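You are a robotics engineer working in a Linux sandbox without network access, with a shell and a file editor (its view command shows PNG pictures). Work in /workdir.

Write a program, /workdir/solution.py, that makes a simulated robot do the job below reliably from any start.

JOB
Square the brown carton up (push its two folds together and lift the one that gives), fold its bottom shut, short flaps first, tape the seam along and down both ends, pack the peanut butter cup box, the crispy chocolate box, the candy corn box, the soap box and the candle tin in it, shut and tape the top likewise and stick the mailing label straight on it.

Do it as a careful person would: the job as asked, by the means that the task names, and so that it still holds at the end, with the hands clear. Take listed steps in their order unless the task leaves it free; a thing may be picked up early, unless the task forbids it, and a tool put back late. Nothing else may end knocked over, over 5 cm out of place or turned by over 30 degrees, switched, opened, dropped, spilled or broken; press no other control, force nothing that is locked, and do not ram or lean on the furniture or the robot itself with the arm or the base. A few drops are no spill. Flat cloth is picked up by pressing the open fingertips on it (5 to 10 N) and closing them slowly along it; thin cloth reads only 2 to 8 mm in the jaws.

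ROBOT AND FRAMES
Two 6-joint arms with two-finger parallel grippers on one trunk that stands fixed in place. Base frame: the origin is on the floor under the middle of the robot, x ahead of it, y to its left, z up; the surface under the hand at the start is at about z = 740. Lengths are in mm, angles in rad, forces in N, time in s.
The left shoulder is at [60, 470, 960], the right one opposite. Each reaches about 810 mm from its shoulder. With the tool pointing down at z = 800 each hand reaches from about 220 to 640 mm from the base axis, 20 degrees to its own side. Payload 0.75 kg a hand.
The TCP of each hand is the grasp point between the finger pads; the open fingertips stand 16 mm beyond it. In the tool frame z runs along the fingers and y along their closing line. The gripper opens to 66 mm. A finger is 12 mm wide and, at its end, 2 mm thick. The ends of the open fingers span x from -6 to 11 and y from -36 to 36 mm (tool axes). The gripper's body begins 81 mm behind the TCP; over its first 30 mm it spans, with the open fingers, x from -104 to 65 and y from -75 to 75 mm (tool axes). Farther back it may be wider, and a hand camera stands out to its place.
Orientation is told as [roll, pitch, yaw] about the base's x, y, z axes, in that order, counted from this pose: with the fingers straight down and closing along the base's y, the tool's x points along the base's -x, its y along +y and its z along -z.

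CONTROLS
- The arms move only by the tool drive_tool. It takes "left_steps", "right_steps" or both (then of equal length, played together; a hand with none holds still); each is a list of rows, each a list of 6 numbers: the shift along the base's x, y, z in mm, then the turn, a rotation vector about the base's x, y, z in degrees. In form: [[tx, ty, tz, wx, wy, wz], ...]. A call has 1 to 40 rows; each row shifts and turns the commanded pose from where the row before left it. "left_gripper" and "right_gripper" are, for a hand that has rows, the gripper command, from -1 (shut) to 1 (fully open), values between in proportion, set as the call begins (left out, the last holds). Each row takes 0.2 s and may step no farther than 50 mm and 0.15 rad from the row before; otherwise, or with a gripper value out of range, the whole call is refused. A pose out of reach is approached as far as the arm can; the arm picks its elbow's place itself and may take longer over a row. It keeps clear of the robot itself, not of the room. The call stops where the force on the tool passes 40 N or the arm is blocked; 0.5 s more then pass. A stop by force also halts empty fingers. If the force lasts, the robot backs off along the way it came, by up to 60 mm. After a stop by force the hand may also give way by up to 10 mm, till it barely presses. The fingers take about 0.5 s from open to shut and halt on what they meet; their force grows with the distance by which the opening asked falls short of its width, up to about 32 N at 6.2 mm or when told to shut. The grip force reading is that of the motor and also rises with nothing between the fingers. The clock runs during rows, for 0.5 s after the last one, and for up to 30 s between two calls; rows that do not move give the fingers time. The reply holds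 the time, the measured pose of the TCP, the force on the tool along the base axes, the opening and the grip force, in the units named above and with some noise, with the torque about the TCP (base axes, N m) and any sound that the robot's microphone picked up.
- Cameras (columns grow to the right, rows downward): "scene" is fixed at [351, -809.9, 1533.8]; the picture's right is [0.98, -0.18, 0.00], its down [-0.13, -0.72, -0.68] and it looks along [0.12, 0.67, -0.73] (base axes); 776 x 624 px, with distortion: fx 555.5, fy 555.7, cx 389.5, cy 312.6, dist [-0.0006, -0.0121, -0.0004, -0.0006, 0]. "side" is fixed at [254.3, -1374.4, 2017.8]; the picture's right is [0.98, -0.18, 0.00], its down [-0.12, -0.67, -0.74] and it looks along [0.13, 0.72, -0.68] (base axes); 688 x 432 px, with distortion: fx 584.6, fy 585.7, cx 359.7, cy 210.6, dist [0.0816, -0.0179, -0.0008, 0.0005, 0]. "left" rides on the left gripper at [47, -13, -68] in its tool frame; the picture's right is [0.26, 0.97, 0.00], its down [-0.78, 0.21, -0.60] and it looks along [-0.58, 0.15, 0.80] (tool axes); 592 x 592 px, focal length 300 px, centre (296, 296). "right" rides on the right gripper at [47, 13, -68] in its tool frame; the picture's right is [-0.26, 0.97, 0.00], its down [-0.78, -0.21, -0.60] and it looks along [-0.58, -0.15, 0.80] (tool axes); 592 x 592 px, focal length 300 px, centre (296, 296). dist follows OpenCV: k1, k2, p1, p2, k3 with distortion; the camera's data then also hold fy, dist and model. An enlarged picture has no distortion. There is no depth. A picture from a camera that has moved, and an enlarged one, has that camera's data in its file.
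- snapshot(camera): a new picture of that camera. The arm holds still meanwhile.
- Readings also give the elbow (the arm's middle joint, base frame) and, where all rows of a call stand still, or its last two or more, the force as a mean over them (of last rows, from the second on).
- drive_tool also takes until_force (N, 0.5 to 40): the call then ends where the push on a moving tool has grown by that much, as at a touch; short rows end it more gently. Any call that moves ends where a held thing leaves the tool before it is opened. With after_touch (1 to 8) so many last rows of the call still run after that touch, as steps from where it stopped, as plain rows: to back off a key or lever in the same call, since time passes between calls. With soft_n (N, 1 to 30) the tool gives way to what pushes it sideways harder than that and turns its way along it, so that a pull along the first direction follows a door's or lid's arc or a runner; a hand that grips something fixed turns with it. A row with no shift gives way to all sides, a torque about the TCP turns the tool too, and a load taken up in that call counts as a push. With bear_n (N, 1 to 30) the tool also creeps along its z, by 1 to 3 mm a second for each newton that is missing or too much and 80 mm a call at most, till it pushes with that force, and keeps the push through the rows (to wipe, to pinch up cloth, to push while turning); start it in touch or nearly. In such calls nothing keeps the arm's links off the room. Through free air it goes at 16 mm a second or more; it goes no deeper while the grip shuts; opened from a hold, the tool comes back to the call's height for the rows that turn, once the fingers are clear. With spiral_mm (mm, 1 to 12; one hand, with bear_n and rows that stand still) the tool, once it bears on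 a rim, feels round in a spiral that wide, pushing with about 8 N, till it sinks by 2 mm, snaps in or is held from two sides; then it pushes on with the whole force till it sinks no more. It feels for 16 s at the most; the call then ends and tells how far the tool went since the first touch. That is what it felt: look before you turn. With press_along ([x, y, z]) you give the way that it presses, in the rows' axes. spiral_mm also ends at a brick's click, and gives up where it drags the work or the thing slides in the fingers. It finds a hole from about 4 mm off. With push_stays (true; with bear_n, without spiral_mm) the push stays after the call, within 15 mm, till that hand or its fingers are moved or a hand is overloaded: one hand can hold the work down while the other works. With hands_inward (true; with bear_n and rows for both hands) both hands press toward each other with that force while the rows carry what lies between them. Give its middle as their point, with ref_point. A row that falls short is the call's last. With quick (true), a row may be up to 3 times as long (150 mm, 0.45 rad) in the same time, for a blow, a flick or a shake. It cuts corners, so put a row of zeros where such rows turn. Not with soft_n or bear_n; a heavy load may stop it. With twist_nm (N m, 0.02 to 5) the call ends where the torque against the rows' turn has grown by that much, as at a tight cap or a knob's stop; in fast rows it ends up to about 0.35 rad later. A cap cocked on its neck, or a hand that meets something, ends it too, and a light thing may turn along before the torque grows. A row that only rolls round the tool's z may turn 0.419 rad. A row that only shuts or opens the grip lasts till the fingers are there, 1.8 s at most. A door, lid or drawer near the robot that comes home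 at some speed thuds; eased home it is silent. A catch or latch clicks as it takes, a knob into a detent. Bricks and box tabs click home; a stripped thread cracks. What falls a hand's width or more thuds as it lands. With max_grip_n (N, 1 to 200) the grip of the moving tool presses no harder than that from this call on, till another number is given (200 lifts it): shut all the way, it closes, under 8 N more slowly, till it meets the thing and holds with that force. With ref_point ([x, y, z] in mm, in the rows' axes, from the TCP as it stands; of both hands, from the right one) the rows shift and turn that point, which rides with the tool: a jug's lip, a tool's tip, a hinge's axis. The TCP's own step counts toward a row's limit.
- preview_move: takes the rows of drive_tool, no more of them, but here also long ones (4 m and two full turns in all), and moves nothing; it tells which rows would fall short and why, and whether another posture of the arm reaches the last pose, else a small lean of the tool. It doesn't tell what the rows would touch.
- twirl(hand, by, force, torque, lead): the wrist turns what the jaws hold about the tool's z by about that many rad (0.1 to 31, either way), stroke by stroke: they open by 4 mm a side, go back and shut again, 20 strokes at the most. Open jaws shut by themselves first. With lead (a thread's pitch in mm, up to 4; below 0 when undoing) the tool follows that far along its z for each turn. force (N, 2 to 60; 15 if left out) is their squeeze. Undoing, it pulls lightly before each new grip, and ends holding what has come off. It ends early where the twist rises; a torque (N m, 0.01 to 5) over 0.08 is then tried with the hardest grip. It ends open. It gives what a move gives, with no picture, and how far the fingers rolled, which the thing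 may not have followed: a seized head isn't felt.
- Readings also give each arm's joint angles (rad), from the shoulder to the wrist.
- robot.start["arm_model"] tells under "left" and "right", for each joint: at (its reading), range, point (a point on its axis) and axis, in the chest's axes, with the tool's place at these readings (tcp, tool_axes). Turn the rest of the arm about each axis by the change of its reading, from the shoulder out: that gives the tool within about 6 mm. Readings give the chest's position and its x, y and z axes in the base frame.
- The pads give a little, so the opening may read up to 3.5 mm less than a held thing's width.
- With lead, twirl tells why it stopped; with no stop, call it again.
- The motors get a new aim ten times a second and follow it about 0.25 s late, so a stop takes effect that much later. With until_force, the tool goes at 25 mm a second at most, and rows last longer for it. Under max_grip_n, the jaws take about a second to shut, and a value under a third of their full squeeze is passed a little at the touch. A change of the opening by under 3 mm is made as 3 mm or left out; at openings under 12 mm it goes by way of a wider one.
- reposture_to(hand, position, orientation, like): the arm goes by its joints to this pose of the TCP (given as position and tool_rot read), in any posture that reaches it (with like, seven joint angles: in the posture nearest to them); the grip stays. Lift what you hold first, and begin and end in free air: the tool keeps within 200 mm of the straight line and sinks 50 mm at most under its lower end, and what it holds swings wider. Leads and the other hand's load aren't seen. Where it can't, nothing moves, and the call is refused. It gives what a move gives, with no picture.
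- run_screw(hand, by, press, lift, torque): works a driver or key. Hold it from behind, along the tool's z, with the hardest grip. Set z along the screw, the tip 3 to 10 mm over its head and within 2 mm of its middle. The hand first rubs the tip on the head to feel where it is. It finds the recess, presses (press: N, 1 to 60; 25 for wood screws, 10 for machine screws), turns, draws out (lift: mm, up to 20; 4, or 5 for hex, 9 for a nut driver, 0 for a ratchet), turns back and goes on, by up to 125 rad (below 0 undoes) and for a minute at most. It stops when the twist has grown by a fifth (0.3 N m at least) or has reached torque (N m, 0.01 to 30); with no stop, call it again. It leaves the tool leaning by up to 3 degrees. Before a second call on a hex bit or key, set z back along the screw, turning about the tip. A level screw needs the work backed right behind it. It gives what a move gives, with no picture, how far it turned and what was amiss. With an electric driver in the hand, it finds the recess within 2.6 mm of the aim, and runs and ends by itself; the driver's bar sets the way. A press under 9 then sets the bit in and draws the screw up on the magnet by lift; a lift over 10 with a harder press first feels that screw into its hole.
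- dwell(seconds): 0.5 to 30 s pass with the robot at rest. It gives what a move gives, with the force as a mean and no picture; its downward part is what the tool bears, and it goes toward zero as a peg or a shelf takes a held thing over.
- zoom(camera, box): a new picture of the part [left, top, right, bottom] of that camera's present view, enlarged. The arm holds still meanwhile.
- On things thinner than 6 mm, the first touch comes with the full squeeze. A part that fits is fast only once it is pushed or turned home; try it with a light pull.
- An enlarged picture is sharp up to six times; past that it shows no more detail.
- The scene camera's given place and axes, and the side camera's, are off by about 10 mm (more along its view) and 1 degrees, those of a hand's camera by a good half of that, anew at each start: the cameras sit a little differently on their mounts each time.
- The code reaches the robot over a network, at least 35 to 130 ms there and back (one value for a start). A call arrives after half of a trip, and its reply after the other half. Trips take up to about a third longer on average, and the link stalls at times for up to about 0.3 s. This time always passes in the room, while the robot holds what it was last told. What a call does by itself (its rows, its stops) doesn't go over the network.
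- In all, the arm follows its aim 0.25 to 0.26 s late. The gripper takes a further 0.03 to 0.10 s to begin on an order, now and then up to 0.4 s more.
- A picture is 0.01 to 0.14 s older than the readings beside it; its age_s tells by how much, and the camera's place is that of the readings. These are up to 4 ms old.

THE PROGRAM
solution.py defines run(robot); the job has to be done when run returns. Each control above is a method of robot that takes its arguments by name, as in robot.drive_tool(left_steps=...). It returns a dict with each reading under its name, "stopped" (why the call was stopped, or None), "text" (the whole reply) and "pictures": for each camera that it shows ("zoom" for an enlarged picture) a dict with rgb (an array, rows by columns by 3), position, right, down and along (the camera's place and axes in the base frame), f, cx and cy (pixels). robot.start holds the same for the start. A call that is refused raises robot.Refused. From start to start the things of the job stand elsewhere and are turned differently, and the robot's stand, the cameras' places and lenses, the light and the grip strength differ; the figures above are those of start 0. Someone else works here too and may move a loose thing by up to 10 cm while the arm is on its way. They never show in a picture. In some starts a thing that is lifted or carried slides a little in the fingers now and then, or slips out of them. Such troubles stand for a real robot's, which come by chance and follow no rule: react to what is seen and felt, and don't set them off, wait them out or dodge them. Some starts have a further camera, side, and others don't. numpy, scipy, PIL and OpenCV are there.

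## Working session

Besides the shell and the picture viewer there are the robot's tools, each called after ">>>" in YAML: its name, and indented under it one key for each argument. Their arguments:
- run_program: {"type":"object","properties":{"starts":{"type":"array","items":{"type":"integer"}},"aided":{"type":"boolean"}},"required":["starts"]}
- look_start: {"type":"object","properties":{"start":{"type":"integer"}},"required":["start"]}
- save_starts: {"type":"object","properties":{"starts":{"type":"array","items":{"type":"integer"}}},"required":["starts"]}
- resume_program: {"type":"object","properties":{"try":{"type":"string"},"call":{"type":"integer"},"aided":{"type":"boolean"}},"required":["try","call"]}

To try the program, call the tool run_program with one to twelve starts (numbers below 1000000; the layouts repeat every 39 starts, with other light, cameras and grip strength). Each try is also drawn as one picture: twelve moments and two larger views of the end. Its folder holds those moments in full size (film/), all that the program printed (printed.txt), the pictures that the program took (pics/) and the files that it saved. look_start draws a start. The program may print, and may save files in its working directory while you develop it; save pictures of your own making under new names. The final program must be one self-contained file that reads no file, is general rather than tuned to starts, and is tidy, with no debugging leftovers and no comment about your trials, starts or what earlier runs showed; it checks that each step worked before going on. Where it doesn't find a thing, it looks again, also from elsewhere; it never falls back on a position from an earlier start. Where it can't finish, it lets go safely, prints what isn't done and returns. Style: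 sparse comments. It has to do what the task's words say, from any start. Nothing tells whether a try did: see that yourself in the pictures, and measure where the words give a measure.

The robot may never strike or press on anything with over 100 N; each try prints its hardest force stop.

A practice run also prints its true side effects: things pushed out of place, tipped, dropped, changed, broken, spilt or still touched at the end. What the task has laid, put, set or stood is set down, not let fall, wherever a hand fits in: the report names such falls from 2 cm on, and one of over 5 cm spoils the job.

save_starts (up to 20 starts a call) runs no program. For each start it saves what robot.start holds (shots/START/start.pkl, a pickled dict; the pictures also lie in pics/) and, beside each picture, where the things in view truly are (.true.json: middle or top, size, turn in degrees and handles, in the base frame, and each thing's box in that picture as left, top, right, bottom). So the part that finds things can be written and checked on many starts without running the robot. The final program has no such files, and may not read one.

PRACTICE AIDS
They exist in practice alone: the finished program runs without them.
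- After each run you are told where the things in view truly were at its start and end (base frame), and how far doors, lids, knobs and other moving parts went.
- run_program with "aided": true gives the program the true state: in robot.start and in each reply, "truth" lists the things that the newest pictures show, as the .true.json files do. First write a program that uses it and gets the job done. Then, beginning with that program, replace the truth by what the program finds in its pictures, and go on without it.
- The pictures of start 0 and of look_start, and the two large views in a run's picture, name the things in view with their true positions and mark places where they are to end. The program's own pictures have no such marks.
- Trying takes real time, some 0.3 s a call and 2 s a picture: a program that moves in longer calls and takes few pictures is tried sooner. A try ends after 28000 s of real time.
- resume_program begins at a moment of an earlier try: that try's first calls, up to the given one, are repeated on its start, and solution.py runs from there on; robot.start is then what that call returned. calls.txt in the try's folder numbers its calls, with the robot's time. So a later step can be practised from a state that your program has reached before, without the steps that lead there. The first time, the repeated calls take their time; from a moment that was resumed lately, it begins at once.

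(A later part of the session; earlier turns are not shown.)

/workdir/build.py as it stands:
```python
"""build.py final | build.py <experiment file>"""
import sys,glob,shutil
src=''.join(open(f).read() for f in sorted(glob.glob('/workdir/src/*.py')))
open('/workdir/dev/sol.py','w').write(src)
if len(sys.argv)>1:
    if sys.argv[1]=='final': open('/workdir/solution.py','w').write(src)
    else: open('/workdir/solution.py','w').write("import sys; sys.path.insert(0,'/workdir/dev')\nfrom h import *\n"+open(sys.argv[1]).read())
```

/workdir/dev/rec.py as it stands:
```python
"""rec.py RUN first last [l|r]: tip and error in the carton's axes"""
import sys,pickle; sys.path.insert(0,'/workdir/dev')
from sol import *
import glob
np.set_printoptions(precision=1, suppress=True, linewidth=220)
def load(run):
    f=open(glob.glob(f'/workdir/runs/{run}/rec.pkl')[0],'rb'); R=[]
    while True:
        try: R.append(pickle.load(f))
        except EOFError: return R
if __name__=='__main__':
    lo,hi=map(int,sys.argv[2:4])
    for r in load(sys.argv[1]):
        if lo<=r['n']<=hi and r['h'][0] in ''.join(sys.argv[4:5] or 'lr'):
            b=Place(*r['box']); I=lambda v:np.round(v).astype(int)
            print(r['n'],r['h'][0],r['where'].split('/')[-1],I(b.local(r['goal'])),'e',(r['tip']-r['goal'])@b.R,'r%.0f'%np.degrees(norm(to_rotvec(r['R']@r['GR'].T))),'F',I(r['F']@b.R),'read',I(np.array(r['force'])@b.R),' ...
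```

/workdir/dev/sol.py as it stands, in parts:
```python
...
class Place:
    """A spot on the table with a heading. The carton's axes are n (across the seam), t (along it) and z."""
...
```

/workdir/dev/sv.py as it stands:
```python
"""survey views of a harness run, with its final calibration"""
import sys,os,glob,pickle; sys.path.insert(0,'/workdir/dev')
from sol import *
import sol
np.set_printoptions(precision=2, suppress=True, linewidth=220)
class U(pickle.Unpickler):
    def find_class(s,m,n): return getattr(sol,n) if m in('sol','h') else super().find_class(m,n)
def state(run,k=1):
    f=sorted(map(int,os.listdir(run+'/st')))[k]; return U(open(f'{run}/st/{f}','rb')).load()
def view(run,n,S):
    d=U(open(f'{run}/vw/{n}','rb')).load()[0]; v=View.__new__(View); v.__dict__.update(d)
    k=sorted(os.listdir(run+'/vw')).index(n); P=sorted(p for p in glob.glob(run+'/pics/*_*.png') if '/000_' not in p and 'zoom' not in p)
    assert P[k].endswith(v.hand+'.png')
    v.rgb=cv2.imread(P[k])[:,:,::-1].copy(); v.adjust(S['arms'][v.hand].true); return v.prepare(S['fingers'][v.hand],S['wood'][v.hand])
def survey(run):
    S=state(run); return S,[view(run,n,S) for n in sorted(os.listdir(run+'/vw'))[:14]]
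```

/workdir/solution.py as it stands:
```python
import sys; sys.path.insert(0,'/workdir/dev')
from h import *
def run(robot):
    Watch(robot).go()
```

>>> run_program:
  starts: [158,43,46,48,49,58,68,164]
  aided: true

```text
start 158: the program ran to its end; ended at 1079 s after 528 calls; force stops 0; side effects: none; picture: runs/116_start158/film.png
truly, at the start (base frame, mm): brown carton middle [442.0, 1.0, 742.0], turned -102.0 degrees; peanut butter cup box middle [337.0, 436.0, 760.0], turned 96.0 degrees; brown carton inside top [399.0, 10.0, 828.0], turned -102.0 degrees; crispy chocolate box middle [430.0, 445.0, 759.0], turned 98.0 degrees; candy corn box middle [350.0, 302.0, 761.0], turned 93.0 degrees; soap box middle [442.0, 316.0, 761.0], turned 96.0 degrees; candle tin middle [413.0, 219.0, 764.0], turned 6.0 degrees; mailing label middle [490.0, -537.0, 821.0], turned -79.0 degrees; brown carton back bottom flap middle [314.0, -145.0, 752.0], turned to 0.0 degrees (shut 90.0, open 0.0); brown carton front bottom flap middle [351.0, 21.0, 742.0], turned to 0.0 degrees (shut 90.0, open 0.0); brown carton back wall middle [406.0, -165.0, 752.0], turned to 178.0 degrees (shut 90.0, open 0.0); brown carton left bottom flap middle [362.0, 54.0, 749.0], turned to 0.0 degrees (shut 90.0, open 0.0); brown carton left wall middle [450.0, 35.0, 749.0], turned to 2.0 degrees (shut 90.0, open 0.0); treat board middle [391.0, 346.0, 743.0], turned 6.0 degrees; brown carton back top flap middle [498.0, -185.0, 752.0], turned to 0.0 degrees (shut 90.0, open 0.0); brown carton front top flap middle [534.0, -19.0, 742.0], turned to 0.0 degrees (shut 90.0, open 0.0)
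truly, at the end (base frame, mm): brown carton middle [437.0, 56.0, 792.0], turned -32.0 degrees; brown carton inside top [392.0, -18.0, 748.0], turned -32.0 degrees; crispy chocolate box middle [373.0, 33.0, 760.0], turned 147.0 degrees; candy corn box middle [384.0, 33.0, 788.0], turned 148.0 degrees; soap box middle [316.0, -8.0, 790.0], turned 147.0 degrees; candle tin middle [375.0, -43.0, 793.0], turned -13.0 degrees; mailing label middle [377.0, -52.0, 845.0], turned 58.0 degrees; brown carton back top flap middle [374.0, -58.0, 843.0], turned to 90.1 degrees (shut 90.0, open 0.0); brown carton left top flap middle [328.0, 23.0, 839.0], turned to 89.9 degrees (shut 90.0, open 0.0); brown carton front top flap middle [414.0, 19.0, 843.0], turned to 90.2 degrees (shut 90.0, open 0.0); brown carton back wall middle [351.0, -95.0, 792.0], turned to 92.2 degrees (shut 90.0, open 0.0); brown carton right top flap middle [461.0, -62.0, 836.0], turned to 94.8 degrees (shut 90.0, open 0.0); brown carton left wall middle [290.0, 44.0, 792.0], turned to 87.8 degrees (shut 90.0, open 0.0); brown carton right wall middle [498.0, -83.0, 792.0], turned to 87.8 degrees (shut 90.0, open 0.0); brown carton left bottom flap middle [328.0, 23.0, 745.0], turned to 89.7 degrees (shut 90.0, open 0.0); brown carton back bottom flap middle [374.0, -58.0, 742.0], turned to 90.0 degrees (shut 90.0, open 0.0)
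truly, parts that move: brown carton back bottom flap turns from 90 (shut) to 0 (open) degrees: 0 at the start, 0 to 90.4 on the way, 90 at the end; brown carton front bottom flap turns from 90 (shut) to 0 (open) degrees: 0 at the start, 0 to 90.4 on the way, 90 at the end; brown carton back wall turns from 90 (shut) to 0 (open) degrees: 178 at the start, 45 to 178 on the way, 92.2 at the end; brown carton left bottom flap turns from 90 (shut) to 0 (open) degrees: 0 at the start, -1.4 to 154.8 on the way, 89.7 at the end; brown carton left wall turns from 90 (shut) to 0 (open) degrees: 2 at the start, 2 to 135 on the way, 87.8 at the end; brown carton back top flap turns from 90 (shut) to 0 (open) degrees: 0 at the start, -0.4 to 90.3 on the way, 90.1 at the end; brown carton front top flap turns from 90 (shut) to 0 (open) degrees: 0 at the start, -0.3 to 90.3 on the way, 90.2 at the end; brown carton right wall turns from 90 (shut) to 0 (open) degrees: 2 at the start, 2 to 92.4 on the way, 87.8 at the end
The label is 0.3 degrees off straight.

start 43: the program ran to its end; ended at 1079 s after 518 calls; force stops 0; side effects: none; picture: runs/116_start43/film.png
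truly, at the start (base frame, mm): brown carton middle [389.0, 125.0, 742.0], turned -90.0 degrees; peanut butter cup box middle [398.0, 327.0, 760.0], turned 178.0 degrees; brown carton inside top [344.0, 125.0, 828.0], turned -90.0 degrees; crispy chocolate box middle [400.0, 420.0, 759.0], turned -180.0 degrees; candy corn box middle [533.0, 323.0, 761.0], turned 175.0 degrees; soap box middle [530.0, 416.0, 761.0], turned 178.0 degrees; candle tin middle [622.0, 375.0, 764.0], turned 88.0 degrees; mailing label middle [414.0, -419.0, 821.0], turned -90.0 degrees; treat board middle [494.0, 369.0, 743.0], turned 88.0 degrees; brown carton back bottom flap middle [295.0, -45.0, 752.0], turned to 0.0 degrees (shut 90.0, open 0.0); brown carton right bottom flap middle [299.0, -80.0, 745.0], turned to -0.0 degrees (shut 90.0, open 0.0); brown carton back wall middle [389.0, -45.0, 752.0], turned to 178.0 degrees (shut 90.0, open 0.0); brown carton right wall middle [389.0, -80.0, 745.0], turned to 2.0 degrees (shut 90.0, open 0.0); brown carton front bottom flap middle [295.0, 125.0, 742.0], turned to 0.0 degrees (shut 90.0, open 0.0); brown carton left bottom flap middle [299.0, 160.0, 749.0], turned to 0.0 degrees (shut 90.0, open 0.0); brown carton left top flap middle [479.0, 160.0, 749.0], turned to 0.0 degrees (shut 90.0, open 0.0)
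truly, at the end (base frame, mm): brown carton middle [428.0, 60.0, 792.0], turned -31.0 degrees; peanut butter cup box middle [339.0, -38.0, 761.0], turned 151.0 degrees; brown carton inside top [383.0, -15.0, 748.0], turned -31.0 degrees; crispy chocolate box middle [368.0, 35.0, 760.0], turned 150.0 degrees; candy corn box middle [369.0, 40.0, 788.0], turned 150.0 degrees; soap box middle [308.0, -8.0, 790.0], turned 150.0 degrees; candle tin middle [367.0, -42.0, 793.0], turned 67.0 degrees; mailing label middle [369.0, -51.0, 845.0], turned 59.0 degrees; brown carton back top flap middle [366.0, -56.0, 843.0], turned to 90.1 degrees (shut 90.0, open 0.0); brown carton left top flap middle [319.0, 25.0, 839.0], turned to 89.9 degrees (shut 90.0, open 0.0); brown carton front top flap middle [405.0, 23.0, 843.0], turned to 90.1 degrees (shut 90.0, open 0.0); brown carton back wall middle [344.0, -93.0, 792.0], turned to 92.2 degrees (shut 90.0, open 0.0); brown carton right top flap middle [453.0, -58.0, 835.0], turned to 94.9 degrees (shut 90.0, open 0.0); brown carton left wall middle [281.0, 46.0, 792.0], turned to 87.8 degrees (shut 90.0, open 0.0); black tape gun middle [411.0, -278.0, 775.0], turned -1.0 degrees; brown carton right wall middle [490.0, -79.0, 792.0], turned to 87.8 degrees (shut 90.0, open 0.0)
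truly, parts that move: brown carton back bottom flap turns from 90 (shut) to 0 (open) degrees: 0 at the start, 0 to 90.5 on the way, 90 at the end; brown carton right bottom flap turns from 90 (shut) to 0 (open) degrees: -0 at the start, -0 to 156.4 on the way, 90.8 at the end; brown carton back wall turns from 90 (shut) to 0 (open) degrees: 178 at the start, 45 to 178 on the way, 92.2 at the end; brown carton right wall turns from 90 (shut) to 0 (open) degrees: 2 at the start, 2 to 135 on the way, 87.8 at the end; brown carton front bottom flap turns from 90 (shut) to 0 (open) degrees: 0 at the start, 0 to 90.5 on the way, 90 at the end; brown carton left bottom flap turns from 90 (shut) to 0 (open) degrees: 0 at the start, -0.4 to 155.9 on the way, 89.7 at the end; brown carton left top flap turns from 90 (shut) to 0 (open) degrees: 0 at the start, -0.1 to 103.3 on the way, 89.9 at the end; brown carton left wall turns from 90 (shut) to 0 (open) degrees: 2 at the start, 2 to 135 on the way, 87.8 at the end
The label is 0.0 degrees off straight.

start 46: the program ran to its end; ended at 1065 s after 519 calls; force stops 0; side effects: none; picture: runs/116_start46/film.png
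truly, at the start (base frame, mm): brown carton middle [409.0, 48.0, 742.0], turned -81.0 degrees; peanut butter cup box middle [497.0, 298.0, 760.0], turned -79.0 degrees; brown carton inside top [365.0, 41.0, 828.0], turned -81.0 degrees; crispy chocolate box middle [406.0, 281.0, 759.0], turned -77.0 degrees; candy corn box middle [472.0, 431.0, 761.0], turned -82.0 degrees; soap box middle [381.0, 408.0, 761.0], turned -79.0 degrees; candle tin middle [401.0, 507.0, 764.0], turned -169.0 degrees; mailing label middle [451.0, -493.0, 821.0], turned -86.0 degrees; brown carton front bottom flap middle [316.0, 34.0, 742.0], turned to 0.0 degrees (shut 90.0, open 0.0); brown carton left bottom flap middle [315.0, 69.0, 749.0], turned to 0.0 degrees (shut 90.0, open 0.0); brown carton back bottom flap middle [343.0, -134.0, 752.0], turned to 0.0 degrees (shut 90.0, open 0.0); brown carton left wall middle [404.0, 83.0, 749.0], turned to 2.0 degrees (shut 90.0, open 0.0); brown carton back wall middle [435.0, -120.0, 752.0], turned to 178.0 degrees (shut 90.0, open 0.0); treat board middle [435.0, 383.0, 743.0], turned -169.0 degrees; brown carton right bottom flap middle [352.0, -168.0, 745.0], turned to -0.0 degrees (shut 90.0, open 0.0); brown carton front top flap middle [502.0, 63.0, 742.0], turned to 0.0 degrees (shut 90.0, open 0.0)
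truly, at the end (base frame, mm): brown carton middle [438.0, 55.0, 792.0], turned -31.0 degrees; peanut butter cup box middle [350.0, -41.0, 761.0], turned -29.0 degrees; brown carton inside top [394.0, -19.0, 748.0], turned -31.0 degrees; crispy chocolate box middle [381.0, 31.0, 760.0], turned -30.0 degrees; candy corn box middle [381.0, 31.0, 788.0], turned -30.0 degrees; soap box middle [325.0, -15.0, 792.0], turned -31.0 degrees; candle tin middle [386.0, -53.0, 791.0], turned 154.0 degrees; mailing label middle [380.0, -56.0, 845.0], turned 59.0 degrees; brown carton left top flap middle [329.0, 21.0, 839.0], turned to 89.9 degrees (shut 90.0, open 0.0); brown carton back top flap middle [377.0, -60.0, 843.0], turned to 90.2 degrees (shut 90.0, open 0.0); brown carton front top flap middle [416.0, 18.0, 843.0], turned to 90.1 degrees (shut 90.0, open 0.0); brown carton back wall middle [355.0, -97.0, 792.0], turned to 92.2 degrees (shut 90.0, open 0.0); brown carton right top flap middle [463.0, -63.0, 836.0], turned to 94.3 degrees (shut 90.0, open 0.0); brown carton left wall middle [292.0, 41.0, 792.0], turned to 87.8 degrees (shut 90.0, open 0.0); brown carton right wall middle [501.0, -84.0, 792.0], turned to 87.8 degrees (shut 90.0, open 0.0); brown carton left bottom flap middle [329.0, 21.0, 745.0], turned to 89.7 degrees (shut 90.0, open 0.0)
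truly, parts that move: brown carton front bottom flap turns from 90 (shut) to 0 (open) degrees: 0 at the start, -0.5 to 90.5 on the way, 90 at the end; brown carton left bottom flap turns from 90 (shut) to 0 (open) degrees: 0 at the start, -0.2 to 156 on the way, 89.7 at the end; brown carton back bottom flap turns from 90 (shut) to 0 (open) degrees: 0 at the start, -0.5 to 90.5 on the way, 90 at the end; brown carton left wall turns from 90 (shut) to 0 (open) degrees: 2 at the start, 2 to 135 on the way, 87.8 at the end; brown carton back wall turns from 90 (shut) to 0 (open) degrees: 178 at the start, 45 to 178 on the way, 92.2 at the end; brown carton right bottom flap turns from 90 (shut) to 0 (open) degrees: -0 at the start, -0 to 156.8 on the way, 91.4 at the end; brown carton front top flap turns from 90 (shut) to 0 (open) degrees: 0 at the start, 0 to 90.3 on the way, 90.1 at the end; brown carton right wall turns from 90 (shut) to 0 (open) degrees: 2 at the start, 2 to 92.4 on the way, 87.8 at the end
The label is 0.1 degrees off straight.

start 48: the program ran to its end; ended at 1098 s after 521 calls; force stops 0; side effects: none; picture: runs/116_start48/film.png
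truly, at the start (base frame, mm): brown carton middle [440.0, 94.0, 742.0], turned -110.0 degrees; peanut butter cup box middle [446.0, 312.0, 760.0], turned -161.0 degrees; brown carton inside top [398.0, 109.0, 828.0], turned -110.0 degrees; crispy chocolate box middle [416.0, 400.0, 759.0], turned -159.0 degrees; candy corn box middle [574.0, 356.0, 761.0], turned -164.0 degrees; soap box middle [539.0, 442.0, 761.0], turned -161.0 degrees; candle tin middle [639.0, 437.0, 764.0], turned 109.0 degrees; mailing label middle [502.0, -467.0, 821.0], turned -73.0 degrees; brown carton back bottom flap middle [295.0, -35.0, 752.0], turned to 0.0 degrees (shut 90.0, open 0.0); brown carton back wall middle [383.0, -66.0, 752.0], turned to 178.0 degrees (shut 90.0, open 0.0); brown carton front bottom flap middle [352.0, 125.0, 742.0], turned to 0.0 degrees (shut 90.0, open 0.0); brown carton left bottom flap middle [367.0, 157.0, 749.0], turned to 0.0 degrees (shut 90.0, open 0.0); brown carton left wall middle [452.0, 127.0, 749.0], turned to 2.0 degrees (shut 90.0, open 0.0); brown carton back top flap middle [472.0, -98.0, 752.0], turned to 0.0 degrees (shut 90.0, open 0.0); brown carton front top flap middle [529.0, 62.0, 742.0], turned to 0.0 degrees (shut 90.0, open 0.0); brown carton left top flap middle [537.0, 97.0, 749.0], turned to 0.0 degrees (shut 90.0, open 0.0)
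truly, at the end (base frame, mm): brown carton middle [440.0, 50.0, 792.0], turned -32.0 degrees; peanut butter cup box middle [351.0, -41.0, 761.0], turned 150.0 degrees; brown carton inside top [394.0, -23.0, 748.0], turned -32.0 degrees; crispy chocolate box middle [388.0, 24.0, 760.0], turned 148.0 degrees; candy corn box middle [390.0, 26.0, 788.0], turned 149.0 degrees; soap box middle [326.0, -16.0, 792.0], turned 149.0 degrees; candle tin middle [387.0, -53.0, 791.0], turned 81.0 degrees; mailing label middle [378.0, -58.0, 845.0], turned 58.0 degrees; brown carton back top flap middle [376.0, -64.0, 843.0], turned to 90.2 degrees (shut 90.0, open 0.0); brown carton left top flap middle [331.0, 18.0, 839.0], turned to 89.9 degrees (shut 90.0, open 0.0); brown carton front top flap middle [417.0, 14.0, 843.0], turned to 90.2 degrees (shut 90.0, open 0.0); brown carton back wall middle [353.0, -100.0, 792.0], turned to 92.2 degrees (shut 90.0, open 0.0); brown carton right top flap middle [463.0, -68.0, 836.0], turned to 94.6 degrees (shut 90.0, open 0.0); brown carton left wall middle [293.0, 40.0, 792.0], turned to 87.8 degrees (shut 90.0, open 0.0); brown carton right wall middle [500.0, -89.0, 792.0], turned to 87.8 degrees (shut 90.0, open 0.0); brown carton left bottom flap middle [331.0, 18.0, 745.0], turned to 89.7 degrees (shut 90.0, open 0.0)
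truly, parts that move: brown carton back bottom flap turns from 90 (shut) to 0 (open) degrees: 0 at the start, 0 to 90.5 on the way, 90 at the end; brown carton back wall turns from 90 (shut) to 0 (open) degrees: 178 at the start, 45 to 178 on the way, 92.2 at the end; brown carton front bottom flap turns from 90 (shut) to 0 (open) degrees: 0 at the start, 0 to 90.6 on the way, 90 at the end; brown carton left bottom flap turns from 90 (shut) to 0 (open) degrees: 0 at the start, -0.9 to 156.8 on the way, 89.7 at the end; brown carton left wall turns from 90 (shut) to 0 (open) degrees: 2 at the start, 2 to 135 on the way, 87.8 at the end; brown carton back top flap turns from 90 (shut) to 0 (open) degrees: 0 at the start, -1.7 to 90.3 on the way, 90.2 at the end; brown carton front top flap turns from 90 (shut) to 0 (open) degrees: 0 at the start, -0.1 to 90.3 on the way, 90.2 at the end; brown carton left top flap turns from 90 (shut) to 0 (open) degrees: 0 at the start, -0.5 to 102.8 on the way, 89.9 at the end
The label is 0.3 degrees off straight.

start 49: the program ran to its end; ended at 1078 s after 508 calls; force stops 0; side effects: none; picture: runs/116_start49/film.png
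truly, at the start (base frame, mm): brown carton middle [401.0, 53.0, 742.0], turned -95.0 degrees; peanut butter cup box middle [482.0, 500.0, 760.0], turned 61.0 degrees; brown carton inside top [357.0, 57.0, 828.0], turned -95.0 degrees; crispy chocolate box middle [564.0, 455.0, 759.0], turned 63.0 degrees; candy corn box middle [417.0, 382.0, 761.0], turned 58.0 degrees; soap box middle [501.0, 341.0, 761.0], turned 61.0 degrees; candle tin middle [423.0, 278.0, 764.0], turned -29.0 degrees; mailing label middle [477.0, -487.0, 821.0], turned -88.0 degrees; brown carton back wall middle [385.0, -116.0, 752.0], turned to 178.0 degrees (shut 90.0, open 0.0); brown carton back bottom flap middle [292.0, -108.0, 752.0], turned to 0.0 degrees (shut 90.0, open 0.0); brown carton front bottom flap middle [308.0, 62.0, 742.0], turned to 0.0 degrees (shut 90.0, open 0.0); brown carton left wall middle [404.0, 88.0, 749.0], turned to 2.0 degrees (shut 90.0, open 0.0); brown carton left bottom flap middle [315.0, 96.0, 749.0], turned to 0.0 degrees (shut 90.0, open 0.0); brown carton right wall middle [382.0, -152.0, 745.0], turned to 2.0 degrees (shut 90.0, open 0.0); brown carton right bottom flap middle [292.0, -143.0, 745.0], turned to -0.0 degrees (shut 90.0, open 0.0); brown carton back top flap middle [479.0, -125.0, 752.0], turned to 0.0 degrees (shut 90.0, open 0.0)
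truly, at the end (base frame, mm): brown carton middle [437.0, 63.0, 792.0], turned -31.0 degrees; peanut butter cup box middle [345.0, -26.0, 761.0], turned 150.0 degrees; brown carton inside top [393.0, -12.0, 748.0], turned -31.0 degrees; crispy chocolate box middle [377.0, 43.0, 760.0], turned 150.0 degrees; candy corn box middle [375.0, 42.0, 788.0], turned 151.0 degrees; soap box middle [318.0, -9.0, 790.0], turned 150.0 degrees; candle tin middle [377.0, -42.0, 793.0], turned -57.0 degrees; mailing label middle [381.0, -51.0, 845.0], turned 60.0 degrees; brown carton left top flap middle [328.0, 28.0, 839.0], turned to 89.9 degrees (shut 90.0, open 0.0); brown carton back top flap middle [376.0, -52.0, 843.0], turned to 90.2 degrees (shut 90.0, open 0.0); brown carton front top flap middle [415.0, 26.0, 843.0], turned to 90.2 degrees (shut 90.0, open 0.0); brown carton back wall middle [354.0, -90.0, 792.0], turned to 92.2 degrees (shut 90.0, open 0.0); brown carton right top flap middle [462.0, -55.0, 837.0], turned to 92.4 degrees (shut 90.0, open 0.0); brown carton left wall middle [290.0, 48.0, 792.0], turned to 87.8 degrees (shut 90.0, open 0.0); brown carton right wall middle [500.0, -75.0, 792.0], turned to 87.8 degrees (shut 90.0, open 0.0); brown carton left bottom flap middle [328.0, 28.0, 745.0], turned to 89.7 degrees (shut 90.0, open 0.0)
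truly, parts that move: brown carton back wall turns from 90 (shut) to 0 (open) degrees: 178 at the start, 45 to 178 on the way, 92.2 at the end; brown carton back bottom flap turns from 90 (shut) to 0 (open) degrees: 0 at the start, 0 to 90.5 on the way, 90 at the end; brown carton front bottom flap turns from 90 (shut) to 0 (open) degrees: 0 at the start, 0 to 90.5 on the way, 90 at the end; brown carton left wall turns from 90 (shut) to 0 (open) degrees: 2 at the start, 2 to 135 on the way, 87.8 at the end; brown carton left bottom flap turns from 90 (shut) to 0 (open) degrees: 0 at the start, -0.1 to 156.7 on the way, 89.7 at the end; brown carton right wall turns from 90 (shut) to 0 (open) degrees: 2 at the start, 2 to 135 on the way, 87.8 at the end; brown carton right bottom flap turns from 90 (shut) to 0 (open) degrees: -0 at the start, -0.7 to 156.3 on the way, 90.7 at the end; brown carton back top flap turns from 90 (shut) to 0 (open) degrees: 0 at the start, 0 to 90.3 on the way, 90.2 at the end
The label is 0.3 degrees off straight.

start 58: the program ran to its end; ended at 1102 s after 536 calls; force stops 0; side effects: none; picture: runs/116_start58/film.png
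truly, at the start (base frame, mm): brown carton middle [339.0, 111.0, 742.0], turned -97.0 degrees; peanut butter cup box middle [479.0, 332.0, 760.0], turned -173.0 degrees; brown carton inside top [294.0, 117.0, 828.0], turned -97.0 degrees; crispy chocolate box middle [468.0, 424.0, 759.0], turned -171.0 degrees; candy corn box middle [613.0, 348.0, 761.0], turned -176.0 degrees; soap box middle [597.0, 440.0, 761.0], turned -173.0 degrees; candle tin middle [694.0, 413.0, 764.0], turned 97.0 degrees; mailing label middle [454.0, -432.0, 821.0], turned -81.0 degrees; brown carton back wall middle [317.0, -57.0, 752.0], turned to 178.0 degrees (shut 90.0, open 0.0); brown carton back top flap middle [410.0, -69.0, 752.0], turned to 0.0 degrees (shut 90.0, open 0.0); brown carton back bottom flap middle [224.0, -45.0, 752.0], turned to 0.0 degrees (shut 90.0, open 0.0); brown carton front top flap middle [432.0, 100.0, 742.0], turned to 0.0 degrees (shut 90.0, open 0.0); brown carton left wall middle [343.0, 146.0, 749.0], turned to 2.0 degrees (shut 90.0, open 0.0); brown carton left top flap middle [432.0, 135.0, 749.0], turned to 0.0 degrees (shut 90.0, open 0.0); brown carton front bottom flap middle [245.0, 123.0, 742.0], turned to 0.0 degrees (shut 90.0, open 0.0); brown carton left bottom flap middle [254.0, 158.0, 749.0], turned to 0.0 degrees (shut 90.0, open 0.0)
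truly, at the end (base frame, mm): brown carton middle [426.0, 63.0, 792.0], turned -30.0 degrees; peanut butter cup box middle [341.0, -32.0, 761.0], turned 152.0 degrees; brown carton inside top [383.0, -12.0, 748.0], turned -30.0 degrees; crispy chocolate box middle [368.0, 41.0, 760.0], turned 150.0 degrees; candy corn box middle [368.0, 40.0, 788.0], turned 152.0 degrees; soap box middle [318.0, -11.0, 791.0], turned 151.0 degrees; candle tin middle [377.0, -45.0, 791.0], turned 47.0 degrees; mailing label middle [367.0, -51.0, 845.0], turned 60.0 degrees; brown carton back top flap middle [366.0, -53.0, 843.0], turned to 90.1 degrees (shut 90.0, open 0.0); brown carton left top flap middle [318.0, 27.0, 839.0], turned to 89.9 degrees (shut 90.0, open 0.0); brown carton front top flap middle [404.0, 26.0, 843.0], turned to 90.2 degrees (shut 90.0, open 0.0); brown carton back wall middle [345.0, -91.0, 792.0], turned to 92.2 degrees (shut 90.0, open 0.0); brown carton right top flap middle [453.0, -54.0, 837.0], turned to 93.1 degrees (shut 90.0, open 0.0); brown carton left wall middle [280.0, 47.0, 792.0], turned to 87.8 degrees (shut 90.0, open 0.0); black tape gun middle [430.0, -295.0, 775.0], turned 8.0 degrees; brown carton right wall middle [491.0, -74.0, 792.0], turned to 87.8 degrees (shut 90.0, open 0.0)
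truly, parts that move: brown carton back wall turns from 90 (shut) to 0 (open) degrees: 178 at the start, 45 to 178 on the way, 92.2 at the end; brown carton back top flap turns from 90 (shut) to 0 (open) degrees: 0 at the start, -1.9 to 90.3 on the way, 90.1 at the end; brown carton back bottom flap turns from 90 (shut) to 0 (open) degrees: 0 at the start, 0 to 90.5 on the way, 90 at the end; brown carton front top flap turns from 90 (shut) to 0 (open) degrees: 0 at the start, 0 to 90.3 on the way, 90.2 at the end; brown carton left wall turns from 90 (shut) to 0 (open) degrees: 2 at the start, 2 to 135 on the way, 87.8 at the end; brown carton left top flap turns from 90 (shut) to 0 (open) degrees: 0 at the start, -0.1 to 102.2 on the way, 89.9 at the end; brown carton front bottom flap turns from 90 (shut) to 0 (open) degrees: 0 at the start, -0.1 to 90.5 on the way, 90 at the end; brown carton left bottom flap turns from 90 (shut) to 0 (open) degrees: 0 at the start, -0.1 to 155.2 on the way, 89.7 at the end
Trying to square the carton up: the fold does not give
The label is 0.3 degrees off straight.

start 68: the program ran to its end; ended at 1080 s after 539 calls; force stops 0; side effects: none; picture: runs/116_start68/film.png
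truly, at the start (base frame, mm): brown carton middle [439.0, 75.0, 742.0], turned -90.0 degrees; peanut butter cup box middle [607.0, 418.0, 760.0], turned 16.0 degrees; brown carton inside top [394.0, 75.0, 828.0], turned -90.0 degrees; crispy chocolate box middle [632.0, 328.0, 759.0], turned 18.0 degrees; candy corn box middle [477.0, 382.0, 761.0], turned 13.0 degrees; soap box middle [507.0, 294.0, 761.0], turned 16.0 degrees; candle tin middle [407.0, 305.0, 764.0], turned -74.0 degrees; mailing label middle [464.0, -469.0, 821.0], turned -90.0 degrees; brown carton back bottom flap middle [345.0, -95.0, 752.0], turned to 0.0 degrees (shut 90.0, open 0.0); brown carton back wall middle [439.0, -95.0, 752.0], turned to 178.0 degrees (shut 90.0, open 0.0); brown carton front bottom flap middle [345.0, 75.0, 742.0], turned to 0.0 degrees (shut 90.0, open 0.0); brown carton left bottom flap middle [349.0, 110.0, 749.0], turned to 0.0 degrees (shut 90.0, open 0.0); brown carton back top flap middle [533.0, -95.0, 752.0], turned to 0.0 degrees (shut 90.0, open 0.0); brown carton left wall middle [439.0, 110.0, 749.0], turned to 2.0 degrees (shut 90.0, open 0.0); treat board middle [528.0, 349.0, 743.0], turned -74.0 degrees; brown carton front top flap middle [533.0, 75.0, 742.0], turned to 0.0 degrees (shut 90.0, open 0.0)
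truly, at the end (base frame, mm): brown carton middle [440.0, 59.0, 792.0], turned -32.0 degrees; peanut butter cup box middle [350.0, -29.0, 761.0], turned -32.0 degrees; brown carton inside top [395.0, -15.0, 748.0], turned -32.0 degrees; crispy chocolate box middle [384.0, 37.0, 760.0], turned -32.0 degrees; candy corn box middle [379.0, 37.0, 788.0], turned -33.0 degrees; soap box middle [318.0, -7.0, 790.0], turned -34.0 degrees; candle tin middle [378.0, -46.0, 793.0], turned -82.0 degrees; mailing label middle [378.0, -51.0, 845.0], turned 58.0 degrees; brown carton left top flap middle [331.0, 26.0, 839.0], turned to 89.9 degrees (shut 90.0, open 0.0); brown carton back top flap middle [377.0, -56.0, 843.0], turned to 90.2 degrees (shut 90.0, open 0.0); brown carton front top flap middle [418.0, 22.0, 843.0], turned to 90.2 degrees (shut 90.0, open 0.0); brown carton back wall middle [354.0, -92.0, 792.0], turned to 92.2 degrees (shut 90.0, open 0.0); brown carton right top flap middle [463.0, -60.0, 835.0], turned to 94.8 degrees (shut 90.0, open 0.0); brown carton left wall middle [294.0, 47.0, 792.0], turned to 87.8 degrees (shut 90.0, open 0.0); brown carton right wall middle [501.0, -81.0, 792.0], turned to 87.8 degrees (shut 90.0, open 0.0); brown carton left bottom flap middle [331.0, 26.0, 745.0], turned to 89.7 degrees (shut 90.0, open 0.0)
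truly, parts that move: brown carton back bottom flap turns from 90 (shut) to 0 (open) degrees: 0 at the start, 0 to 90.5 on the way, 90 at the end; brown carton back wall turns from 90 (shut) to 0 (open) degrees: 178 at the start, 45 to 178 on the way, 92.2 at the end; brown carton front bottom flap turns from 90 (shut) to 0 (open) degrees: 0 at the start, 0 to 90.5 on the way, 90 at the end; brown carton left bottom flap turns from 90 (shut) to 0 (open) degrees: 0 at the start, -0.5 to 155.9 on the way, 89.7 at the end; brown carton back top flap turns from 90 (shut) to 0 (open) degrees: 0 at the start, -1.5 to 90.3 on the way, 90.2 at the end; brown carton left wall turns from 90 (shut) to 0 (open) degrees: 2 at the start, 2 to 135 on the way, 87.8 at the end; brown carton front top flap turns from 90 (shut) to 0 (open) degrees: 0 at the start, 0 to 90.3 on the way, 90.2 at the end; brown carton right wall turns from 90 (shut) to 0 (open) degrees: 2 at the start, 2 to 135 on the way, 87.8 at the end
The label is 0.0 degrees off straight.

start 164: the program ran to its end; ended at 1038 s after 513 calls; force stops 0; side effects: none; picture: runs/116_start164/film.png
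truly, at the start (base frame, mm): brown carton middle [362.0, 100.0, 742.0], turned -101.0 degrees; peanut butter cup box middle [638.0, 424.0, 760.0], turned -37.0 degrees; brown carton inside top [318.0, 108.0, 829.0], turned -101.0 degrees; crispy chocolate box middle [581.0, 350.0, 759.0], turned -35.0 degrees; candy corn box middle [530.0, 506.0, 761.0], turned -40.0 degrees; soap box middle [478.0, 429.0, 761.0], turned -37.0 degrees; candle tin middle [427.0, 516.0, 764.0], turned -127.0 degrees; mailing label middle [418.0, -411.0, 821.0], turned -95.0 degrees; brown carton back bottom flap middle [238.0, -49.0, 752.0], turned to 0.0 degrees (shut 90.0, open 0.0); brown carton back wall middle [330.0, -67.0, 752.0], turned to 178.0 degrees (shut 90.0, open 0.0); brown carton right bottom flap middle [235.0, -85.0, 745.0], turned to -0.0 degrees (shut 90.0, open 0.0); brown carton right wall middle [324.0, -102.0, 745.0], turned to 2.0 degrees (shut 90.0, open 0.0); brown carton front bottom flap middle [270.0, 118.0, 742.0], turned to 0.1 degrees (shut 90.0, open 0.0); brown carton back top flap middle [422.0, -85.0, 752.0], turned to 0.0 degrees (shut 90.0, open 0.0); brown carton left bottom flap middle [280.0, 151.0, 749.0], turned to 0.0 degrees (shut 90.0, open 0.0); treat board middle [535.0, 446.0, 743.0], turned -127.0 degrees
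truly, at the end (base frame, mm): brown carton middle [423.0, 71.0, 792.0], turned -29.0 degrees; peanut butter cup box middle [337.0, -29.0, 761.0], turned -29.0 degrees; brown carton inside top [381.0, -5.0, 748.0], turned -29.0 degrees; crispy chocolate box middle [364.0, 43.0, 760.0], turned -29.0 degrees; candy corn box middle [363.0, 46.0, 788.0], turned -27.0 degrees; soap box middle [315.0, -6.0, 791.0], turned -28.0 degrees; candle tin middle [372.0, -37.0, 791.0], turned -163.0 degrees; mailing label middle [367.0, -42.0, 845.0], turned 61.0 degrees; brown carton back top flap middle [365.0, -46.0, 843.0], turned to 90.2 degrees (shut 90.0, open 0.0); brown carton left top flap middle [316.0, 33.0, 839.0], turned to 89.9 degrees (shut 90.0, open 0.0); brown carton front top flap middle [402.0, 33.0, 843.0], turned to 90.1 degrees (shut 90.0, open 0.0); brown carton back wall middle [344.0, -84.0, 792.0], turned to 92.2 degrees (shut 90.0, open 0.0); brown carton right top flap middle [452.0, -46.0, 836.0], turned to 94.6 degrees (shut 90.0, open 0.0); brown carton left wall middle [277.0, 53.0, 792.0], turned to 87.8 degrees (shut 90.0, open 0.0); black tape gun middle [428.0, -271.0, 775.0], turned -6.0 degrees; brown carton right wall middle [490.0, -66.0, 792.0], turned to 87.8 degrees (shut 90.0, open 0.0)
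truly, parts that move: brown carton back bottom flap turns from 90 (shut) to 0 (open) degrees: 0 at the start, 0 to 90.5 on the way, 90 at the end; brown carton back wall turns from 90 (shut) to 0 (open) degrees: 178 at the start, 45 to 178 on the way, 92.2 at the end; brown carton right bottom flap turns from 90 (shut) to 0 (open) degrees: -0 at the start, -0.4 to 156.9 on the way, 91.1 at the end; brown carton right wall turns from 90 (shut) to 0 (open) degrees: 2 at the start, 2 to 135 on the way, 87.8 at the end; brown carton front bottom flap turns from 90 (shut) to 0 (open) degrees: 0.1 at the start, 0.1 to 90.5 on the way, 90 at the end; brown carton back top flap turns from 90 (shut) to 0 (open) degrees: 0 at the start, -0.3 to 90.3 on the way, 90.2 at the end; brown carton left bottom flap turns from 90 (shut) to 0 (open) degrees: 0 at the start, -0.4 to 153.6 on the way, 89.7 at the end; brown carton left wall turns from 90 (shut) to 0 (open) degrees: 2 at the start, 2 to 135 on the way, 87.8 at the end
The label is 0.1 degrees off straight.
```

```bash
cd /workdir && python3 build.py final && cp solution.py v/final_v4.py; ./sm 116 | cut -c1-700
```

```text
=== 158 L2
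 weak carton s0.34 [84] tube [401. -92.9 3.1] d[-6.7 -3.9] 1 sl92 s0.52 ERR[-3.2 2.1] 0.0 wall92 [133] tape gun moved[0.5 2.2] 0 s0.95 err[2.1 4. ] 0.3 grasp 12.6 [0.5 0. 2. ] r r r r r r r rr r r rr r r r S [216] bott [381. 2.2 4.1] d[-4. 2.2] 4 sl88 s0.31 ERR[-1.6 3. ] -0.3 wall88 [418] tape gun moved[ 8.9 -15.3] -2 s0.86 err[1. 4.7] 0.9 [420] tape gun moved[0.6 1.8] 0 s0.96 err[1.6 6.5] 1.0 grasp 12.6 [-1.5 0. 2.5] r r r r r r rr rr rr r rr r r r SrS END DONE @528 t=1078
=== 164 L8
 grasp 0.3 [ 3. 0. -0.5] r r r r r r r r r r r r r r r S grasp 3.3 [ 2. 0. -0.5] r r r r r r rr rr r r r r r r r r S END DONE @513 t=1038
=== 43 L4
 grasp 0.0 [3. 0. 0.] r r r r r r rr r rr r rr r r r S grasp -0.6 [ 1. 0. -0.5] r r r r r r rr rr r r r rr r r r SrSrS END DONE @518 t=1079
=== 46 L7
 grasp 1.2 [3.5 0. 0. ] r r r r r r rr rr rr r rr r r r S grasp 1.5 [2. 0. 0.] r r r r r r rr rr rr r rr r r r SrS END DONE @519 t=1065
=== 48 L9
 weak carton s0.34 grasp 5.1 [2.5 0. 2.5] r r r r r rr r r r r r rr r r r S grasp 5.1 [2.5 0. 2. ] r r r r r r rr rr r r r rr r r r SrS END DONE @521 t=1097
=== 49 L10
 [123] tape gun moved[0. 0.3] 0 s0.93 err[2.4 2.6] 0.7 grasp 0.3 [2.5 0. 0.5] r r r r r r rr rr r r r rr r r r S grasp 0.6 [-4. 0. 1.] r r r r r r rr rr rr r rr r r r SrS END DONE @508 t=1078
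=== 58 L19
 PRINT the fold does not give 42:thud -- square the carton up #1 @46 t=89 grasp 9.6 [4.5 0. 1. ] r r r r r rr r r r r rr r r S grasp 9.6 [4. 0. 2.] r r r r r r rr rr r r r r r r Sr S END DONE @536 t=1101
=== 68 L29
 grasp 9.6 [ 5. 0. -2.] r r r r r r rr r r r rr rr r r S grasp 8.7 [ 4.5 0. -1. ] r r r r r r rr rr r r r rr r r S END DONE @539 t=1080
```

```bash
cd /workdir && ./lg 116_start58 | head -14; ./py dev/rec.py 116_start58 27 58 lr | cut -c1-170
```

```text
-- find the things @0 t=0
  frame (-0.5, 0.0) turned 0.5 edge (200.0, 0.0) turned 0.4
-- square the carton up @27 t=57
  PRINT the fold does not give
  [46] flat [330.2  33.4  -6. ] d[2.4 4.4] 1 sl2  s0.34
  heard 42:thud
-- square the carton up #1 @46 t=89
  [66] tube [404.3 -28.5  -4.5] d[-2.2 -5.9] 1 sl92  s0.57
-- stand it bottom up @66 t=136
-- fold the bottom's short flaps @78 t=171
  [87] bott [384.1  -0.2  -0.1] d[ 0.4 -0.4] 0 sl90 sL94 sR94 s0.43
-- fold the bottom's long flaps @87 t=209
  [98] bott [384.3  -2.1   8.1] d[ 0.3 -1.9] 8 sl90 lL54 lR52 s0.43
-- tape the bottom @98 t=244
28 l approach [  0 216 850] e [-1.6  0.4 -1.2] r1 F [0 0 0] read [0 0 1] o0 
28 r approach [   0 -182  850] e [-2.6 -0.3 -1.2] r0 F [0 0 0] read [0 0 1] o66 
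29 l approach [  0 216 755] e [0.2 1.  0. ] r0 F [0 0 0] read [-2  0  2] o0 
29 r approach [   0 -182  767] e [-2.4 -0.9  0.4] r1 F [0 0 0] read [1 0 2] o66 
30 r approach [   0 -182  767] e [ 0.7 -0.6 -0.9] r1 F [0 0 0] read [-2 -2  1] o66 
31 l push_folds [  0 213 741] e [-0.2  1.1 -0.1] r0 F [0 0 0] read [-4  4  7] o0 
31 r push_folds [   0 -179  753] e [ 3.8 -0.4 -0.5] r0 F [0 0 0] read [-1 -3  1] o66 
32 r push_folds [   0 -179  753] e [-2.5  0.2 -2.3] r0 F [0 0 0] read [ 4  4 -2] o66 
33 r push_folds [   0 -179  753] e [-0.5 -0.6 -0.7] r0 F [0 0 0] read [ 0  0 -4] o66 
34 l push_folds [  0 207 741] e [2.3 3.8 0.4] r1 F [ 0 -4 -1] read [-5  9  9] o0 
34 r push_folds [   0 -173  753] e [-2.   5.5  2.9] r0 F [0 5 0] read [-3 -9  3] o66 
35 l push_folds [  0 207 741] e [ 2.9  2.6 -0.2] r1 F [  0 -14  -4] read [-5 23 17] o0 
35 r push_folds [   0 -173  753] e [-2.   5.4  2.6] r1 F [ 0 16  0] read [ -2 -23   4] o66 
36 l lift_fold [  0 208 742] e [ -8.6 -20.9   0.8] r3 F [  0 -10  -2] read [ 0 -1 -3] o0 
36 r lift_fold [   0 -161  811] e [-9.9 21.7 10. ] r3 F [ 0 11 -1] read [ 0  0 -3] o66 
37 l lift_fold [  0 207 741] e [-1.9 -8.5  0.1] r1 F [ 0 -4 -1] read [-3  3  9] o0 
37 r lift_fold [   0 -173  753] e [-1.4  6.3  5.9] r1 F [0 5 0] read [-2 -2 12] o66 
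38 l lift_fold [  0 222 749] e [-2.2  0.4 -2.5] r1 F [0 0 0] read [ 2 -1 -2] o0 
38 r lift_fold [   0 -188  761] e [-0.4 -0.4 -0.9] r0 F [0 0 0] read [ 3  2 -3] o66 
39 l let_go [  0 222 749] e [-1.8  0.3 -1.8] r1 F [0 0 0] read [ 2 -2 -3] o0 
39 r let_go [   0 -188  761] e [-1.3 -1.2 -1.8] r0 F [0 0 0] read [1 1 2] o66 
40 l let_go [  0 222 749] e [ -2.8 -13.6   8.7] r1 F [0 0 0] read [-1 -7  9] o63 
40 r let_go [   0 -188  761] e [-1.9 -1.8 -2.2] r0 F [0 0 0] read [1 0 1] o66 
41 l let_go [  0 234 781] e [-2.1  0.5 -3.2] r1 F [0 0 0] read [ 3  0 -4] o66 
41 r let_go [   0 -192  796] e [-2.1 -4.4 -4.1] r1 F [0 0 0] read [ 1  1 -3] o66 
42 l rise [  0 234 850] e [-1.1  0.7 -2. ] r0 F [0 0 0] read [ 0 -1 -3] o66 thud
42 r rise [   0 -192  850] e [ 1.7 -0.8 -1.7] r0 F [0 0 0] read [ 0  0 -2] o66 thud
43 l rise [  0 234 850] e [-0.8  0.7 -1.6] r0 F [0 0 0] read [ 0  0 -2] o66 
43 r rise [   0 -192  850] e [ 1.9 -0.5 -1.2] r0 F [0 0 0] read [ 0  0 -3] o66 
44 l inspect [ -60  166 1004] e [-0.9  0.2 -0.8] r0 F [0 0 0] read [ 0 -1 -2] o66 
44 r inspect [ -10 -176 1004] e [ 1.1  0.1 -0.9] r0 F [0 0 0] read [ 0  1 -2] o66 
47 l approach [  0 216 850] e [-0.9  0.4 -0.7] r0 F [0 0 0] read [0 0 2] o0 
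47 r approach [   0 -182  850] e [1.8 1.9 1.5] r0 F [0 0 0] read [-1 -1  1] o66 
48 l approach [  0 216 755] e [-0.1  0.8 -0.4] r0 F [0 0 0] read [-3  1  2] o0 
48 r approach [   0 -182  769] e [-0.5 -1.2 -0.9] r0 F [0 0 0] read [1 1 2] o66 
49 l push_folds [  0 213 741] e [-0.   0.4  0.1] r0 F [0 0 0] read [-7  4  8] o0 
49 r push_folds [   0 -179  755] e [ 1.5 -1.3 -0.3] r0 F [0 0 0] read [-1 -2  3] o66 
50 r push_folds [   0 -179  755] e [-1.2  1.9  0.2] r0 F [0 0 0] read [-2 -3  1] o66 
51 r push_folds [   0 -179  755] e [-1.2 -1.2 -2.1] r0 F [0 0 0] read [1 0 1] o66 
52 r push_folds [   0 -179  755] e [ 0.1 -1.7 -1.6] r1 F [0 0 0] read [-1 -3  0] o66 
53 l push_folds [  0 207 741] e [1.9 2.7 0.1] r1 F [ 0 -4 -1] read [-4  8  9] o0 
53 r push_folds [   0 -173  755] e [-2.1  4.6  2.6] r0 F [0 5 0] read [-2 -8  2] o66 
54 l push_folds [  0 207 741] e [3.1 1.9 0.2] r1 F [  0 -14  -4] read [-6 21 10] o0 
54 r push_folds [   0 -173  755] e [-1.6  4.2  1.7] r0 F [ 0 16  0] read [ -4 -24   6] o66 
55 l lift_fold [  0 208 742] e [ 3.3 -1.3 -0.3] r0 F [  0 -10  -2] read [ 2 13  0] o0 
55 r lift_fold [   0 -161  813] e [1.  2.2 2. ] r0 F [ 0 11 -1] read [ -1 -14   0] o66 
56 l square_up [  0 208 744] e [ 1.9 -0.5 -2.2] r1 F [ 0 -9  0] read [ 0 11 -3] o0 
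56 r square_up [   0 -149  837] e [1.2 3.5 3.1] r1 F [ 0  9 -2] read [  0 -10   1] o66 
57 l square_up [  0 208 744] e [-0.4 -0.9 -1.1] r1 F [ 0 -9  0] read [ 1 12  0] o0 
58 l square_up [ 82  91 750] e [-6.2 -6.1 -0.2] r1 F [ 0 -4  0] read [1 0 0] o0 
58 r square_up [  82 -122  921] e [-5.1  3.2  1.7] r1 F [  0   4 -10] read [ 0 -4  8] o66 
```

```bash
cd /workdir && grep -l "does not give\|slipped over" runs/1[01]*/log.txt | while read f; do r=$(basename $(dirname $f)); echo $r L$(( ${r#*_start} % 39 )) $(grep -c "does not give\|slipped over" $f); done; ./py dev/rec.py 111_start136 27 110 lr | grep "push_folds.*F \[ *0 *-\?1[46]\|lift_fold.*F \[ *0 *-\?1[01]" | cut -c1-130
```

```text
103_start67 L28 4
103_start75 L36 4
105_start67 L28 2
105_start75 L36 2
111_start136 L19 3
113_start154 L37 1
116_start58 L19 1
35 l push_folds [  0 207 741] e [ 1.1 -0.4 -0.4] r0 F [  0 -14  -4] read [-5 19  9] o0 
35 r push_folds [   0 -173  753] e [-0.5  3.2  1.1] r1 F [ 0 16  0] read [ -3 -26   3] o66 
36 l lift_fold [  0 208 742] e [ 1.3 -2.4 -0.4] r1 F [  0 -10  -2] read [-1 12  3] o0 
36 r lift_fold [   0 -161  811] e [ -6.5  -6.6 -13.5] r3 F [ 0 11 -1] read [ -2 -16 -12] o66 
54 l push_folds [  0 207 741] e [ 1.1 -0.8 -0.5] r0 F [  0 -14  -4] read [-4 18  9] o0 
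54 r push_folds [   0 -173  755] e [0.3 3.7 2.5] r0 F [ 0 16  0] read [ -3 -24   4] o66 
55 l lift_fold [  0 208 742] e [ -9.2 -21.3   0.3] r3 F [  0 -10  -2] read [ 2  1 -3] o0 
55 r lift_fold [   0 -161  813] e [-9.2 20.3  9.1] r3 F [ 0 11 -1] read [ 1  0 -3] o66 
73 l push_folds [  0 207 741] e [-0.7 -1.4 -1.2] r0 F [  0 -14  -4] read [-2 22  9] o0 
73 r push_folds [   0 -173  752] e [0.6 2.2 2.1] r0 F [ 0 16  0] read [ -4 -25   5] o66 
74 l lift_fold [  0 208 742] e [ -6.6 -12.8  -0.9] r2 F [  0 -10  -2] read [-1  5 -2] o0 
74 r lift_fold [   0 -161  810] e [-10.2  20.2   9. ] r3 F [ 0 11 -1] read [ 0  1 -2] o66 
102 r push_folds [   0 -173  756] e [-3.   4.2  0.7] r1 F [ 0 16  0] read [ -5 -25   4] o66 
103 l lift_fold [  0 208 742] e [ 1.2 -0.6 -1.6] r0 F [  0 -10  -2] read [ 1 10 -1] o0 
103 r lift_fold [   0 -161  814] e [-3.1  2.5 -2.8] r1 F [ 0 11 -1] read [ 3 -7  1] o66 
```

```bash
cd /workdir && cat > dev/t25.py <<'E'
from sv import *
rows=[]
for run in sorted(glob.glob('/workdir/runs/1[01][01369]_*')):
    if int(run.split('/')[-1][:3])<109 or not os.path.exists(run+'/rec.pkl'): continue
    f=open(run+'/rec.pkl','rb'); R=[]
    try:
        while len(R)<300: R.append(pickle.load(f))
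    except EOFError: pass
    L=int(run.split('start')[1])%39
    for i,r in enumerate(R):
        if r['h']=='right' and r['where'].startswith('lift_fold') and r['F'][:2]@r['F'][:2]>100 and r['goal'][2]>800:
            b=Place(*r['box']); e=(r['tip']-r['goal'])@b.R; l=R[i-1]; el=(l['tip']-l['goal'])@b.R; p=R[i-2]; ep=(p['tip']-p['goal'])@b.R
            rows.append((r['goal'][0],f"L{L:<2} R{r['goal'][0]:.0f},{r['goal'][1]:.0f} a{b.yaw:.0f} z{p['tip'][2]:.1f} e{e[0]:.0f},{e[1]:.0f},{e[2]:.0f} c{e[1]-el[1]-(ep[1]-((R[i-3]['tip']-R[i-3]['goal'])@b.R)[1]):.1f}"))
for x,s in sorted(rows): print(s)
E
./py dev/t25.py | paste - - - | column -t -s$'\t'
```

```text
bash: column: command not found
```

```bash
cd /workdir && ./py dev/t25.py | paste -d'|' - - -
```

```text
(no output)
```

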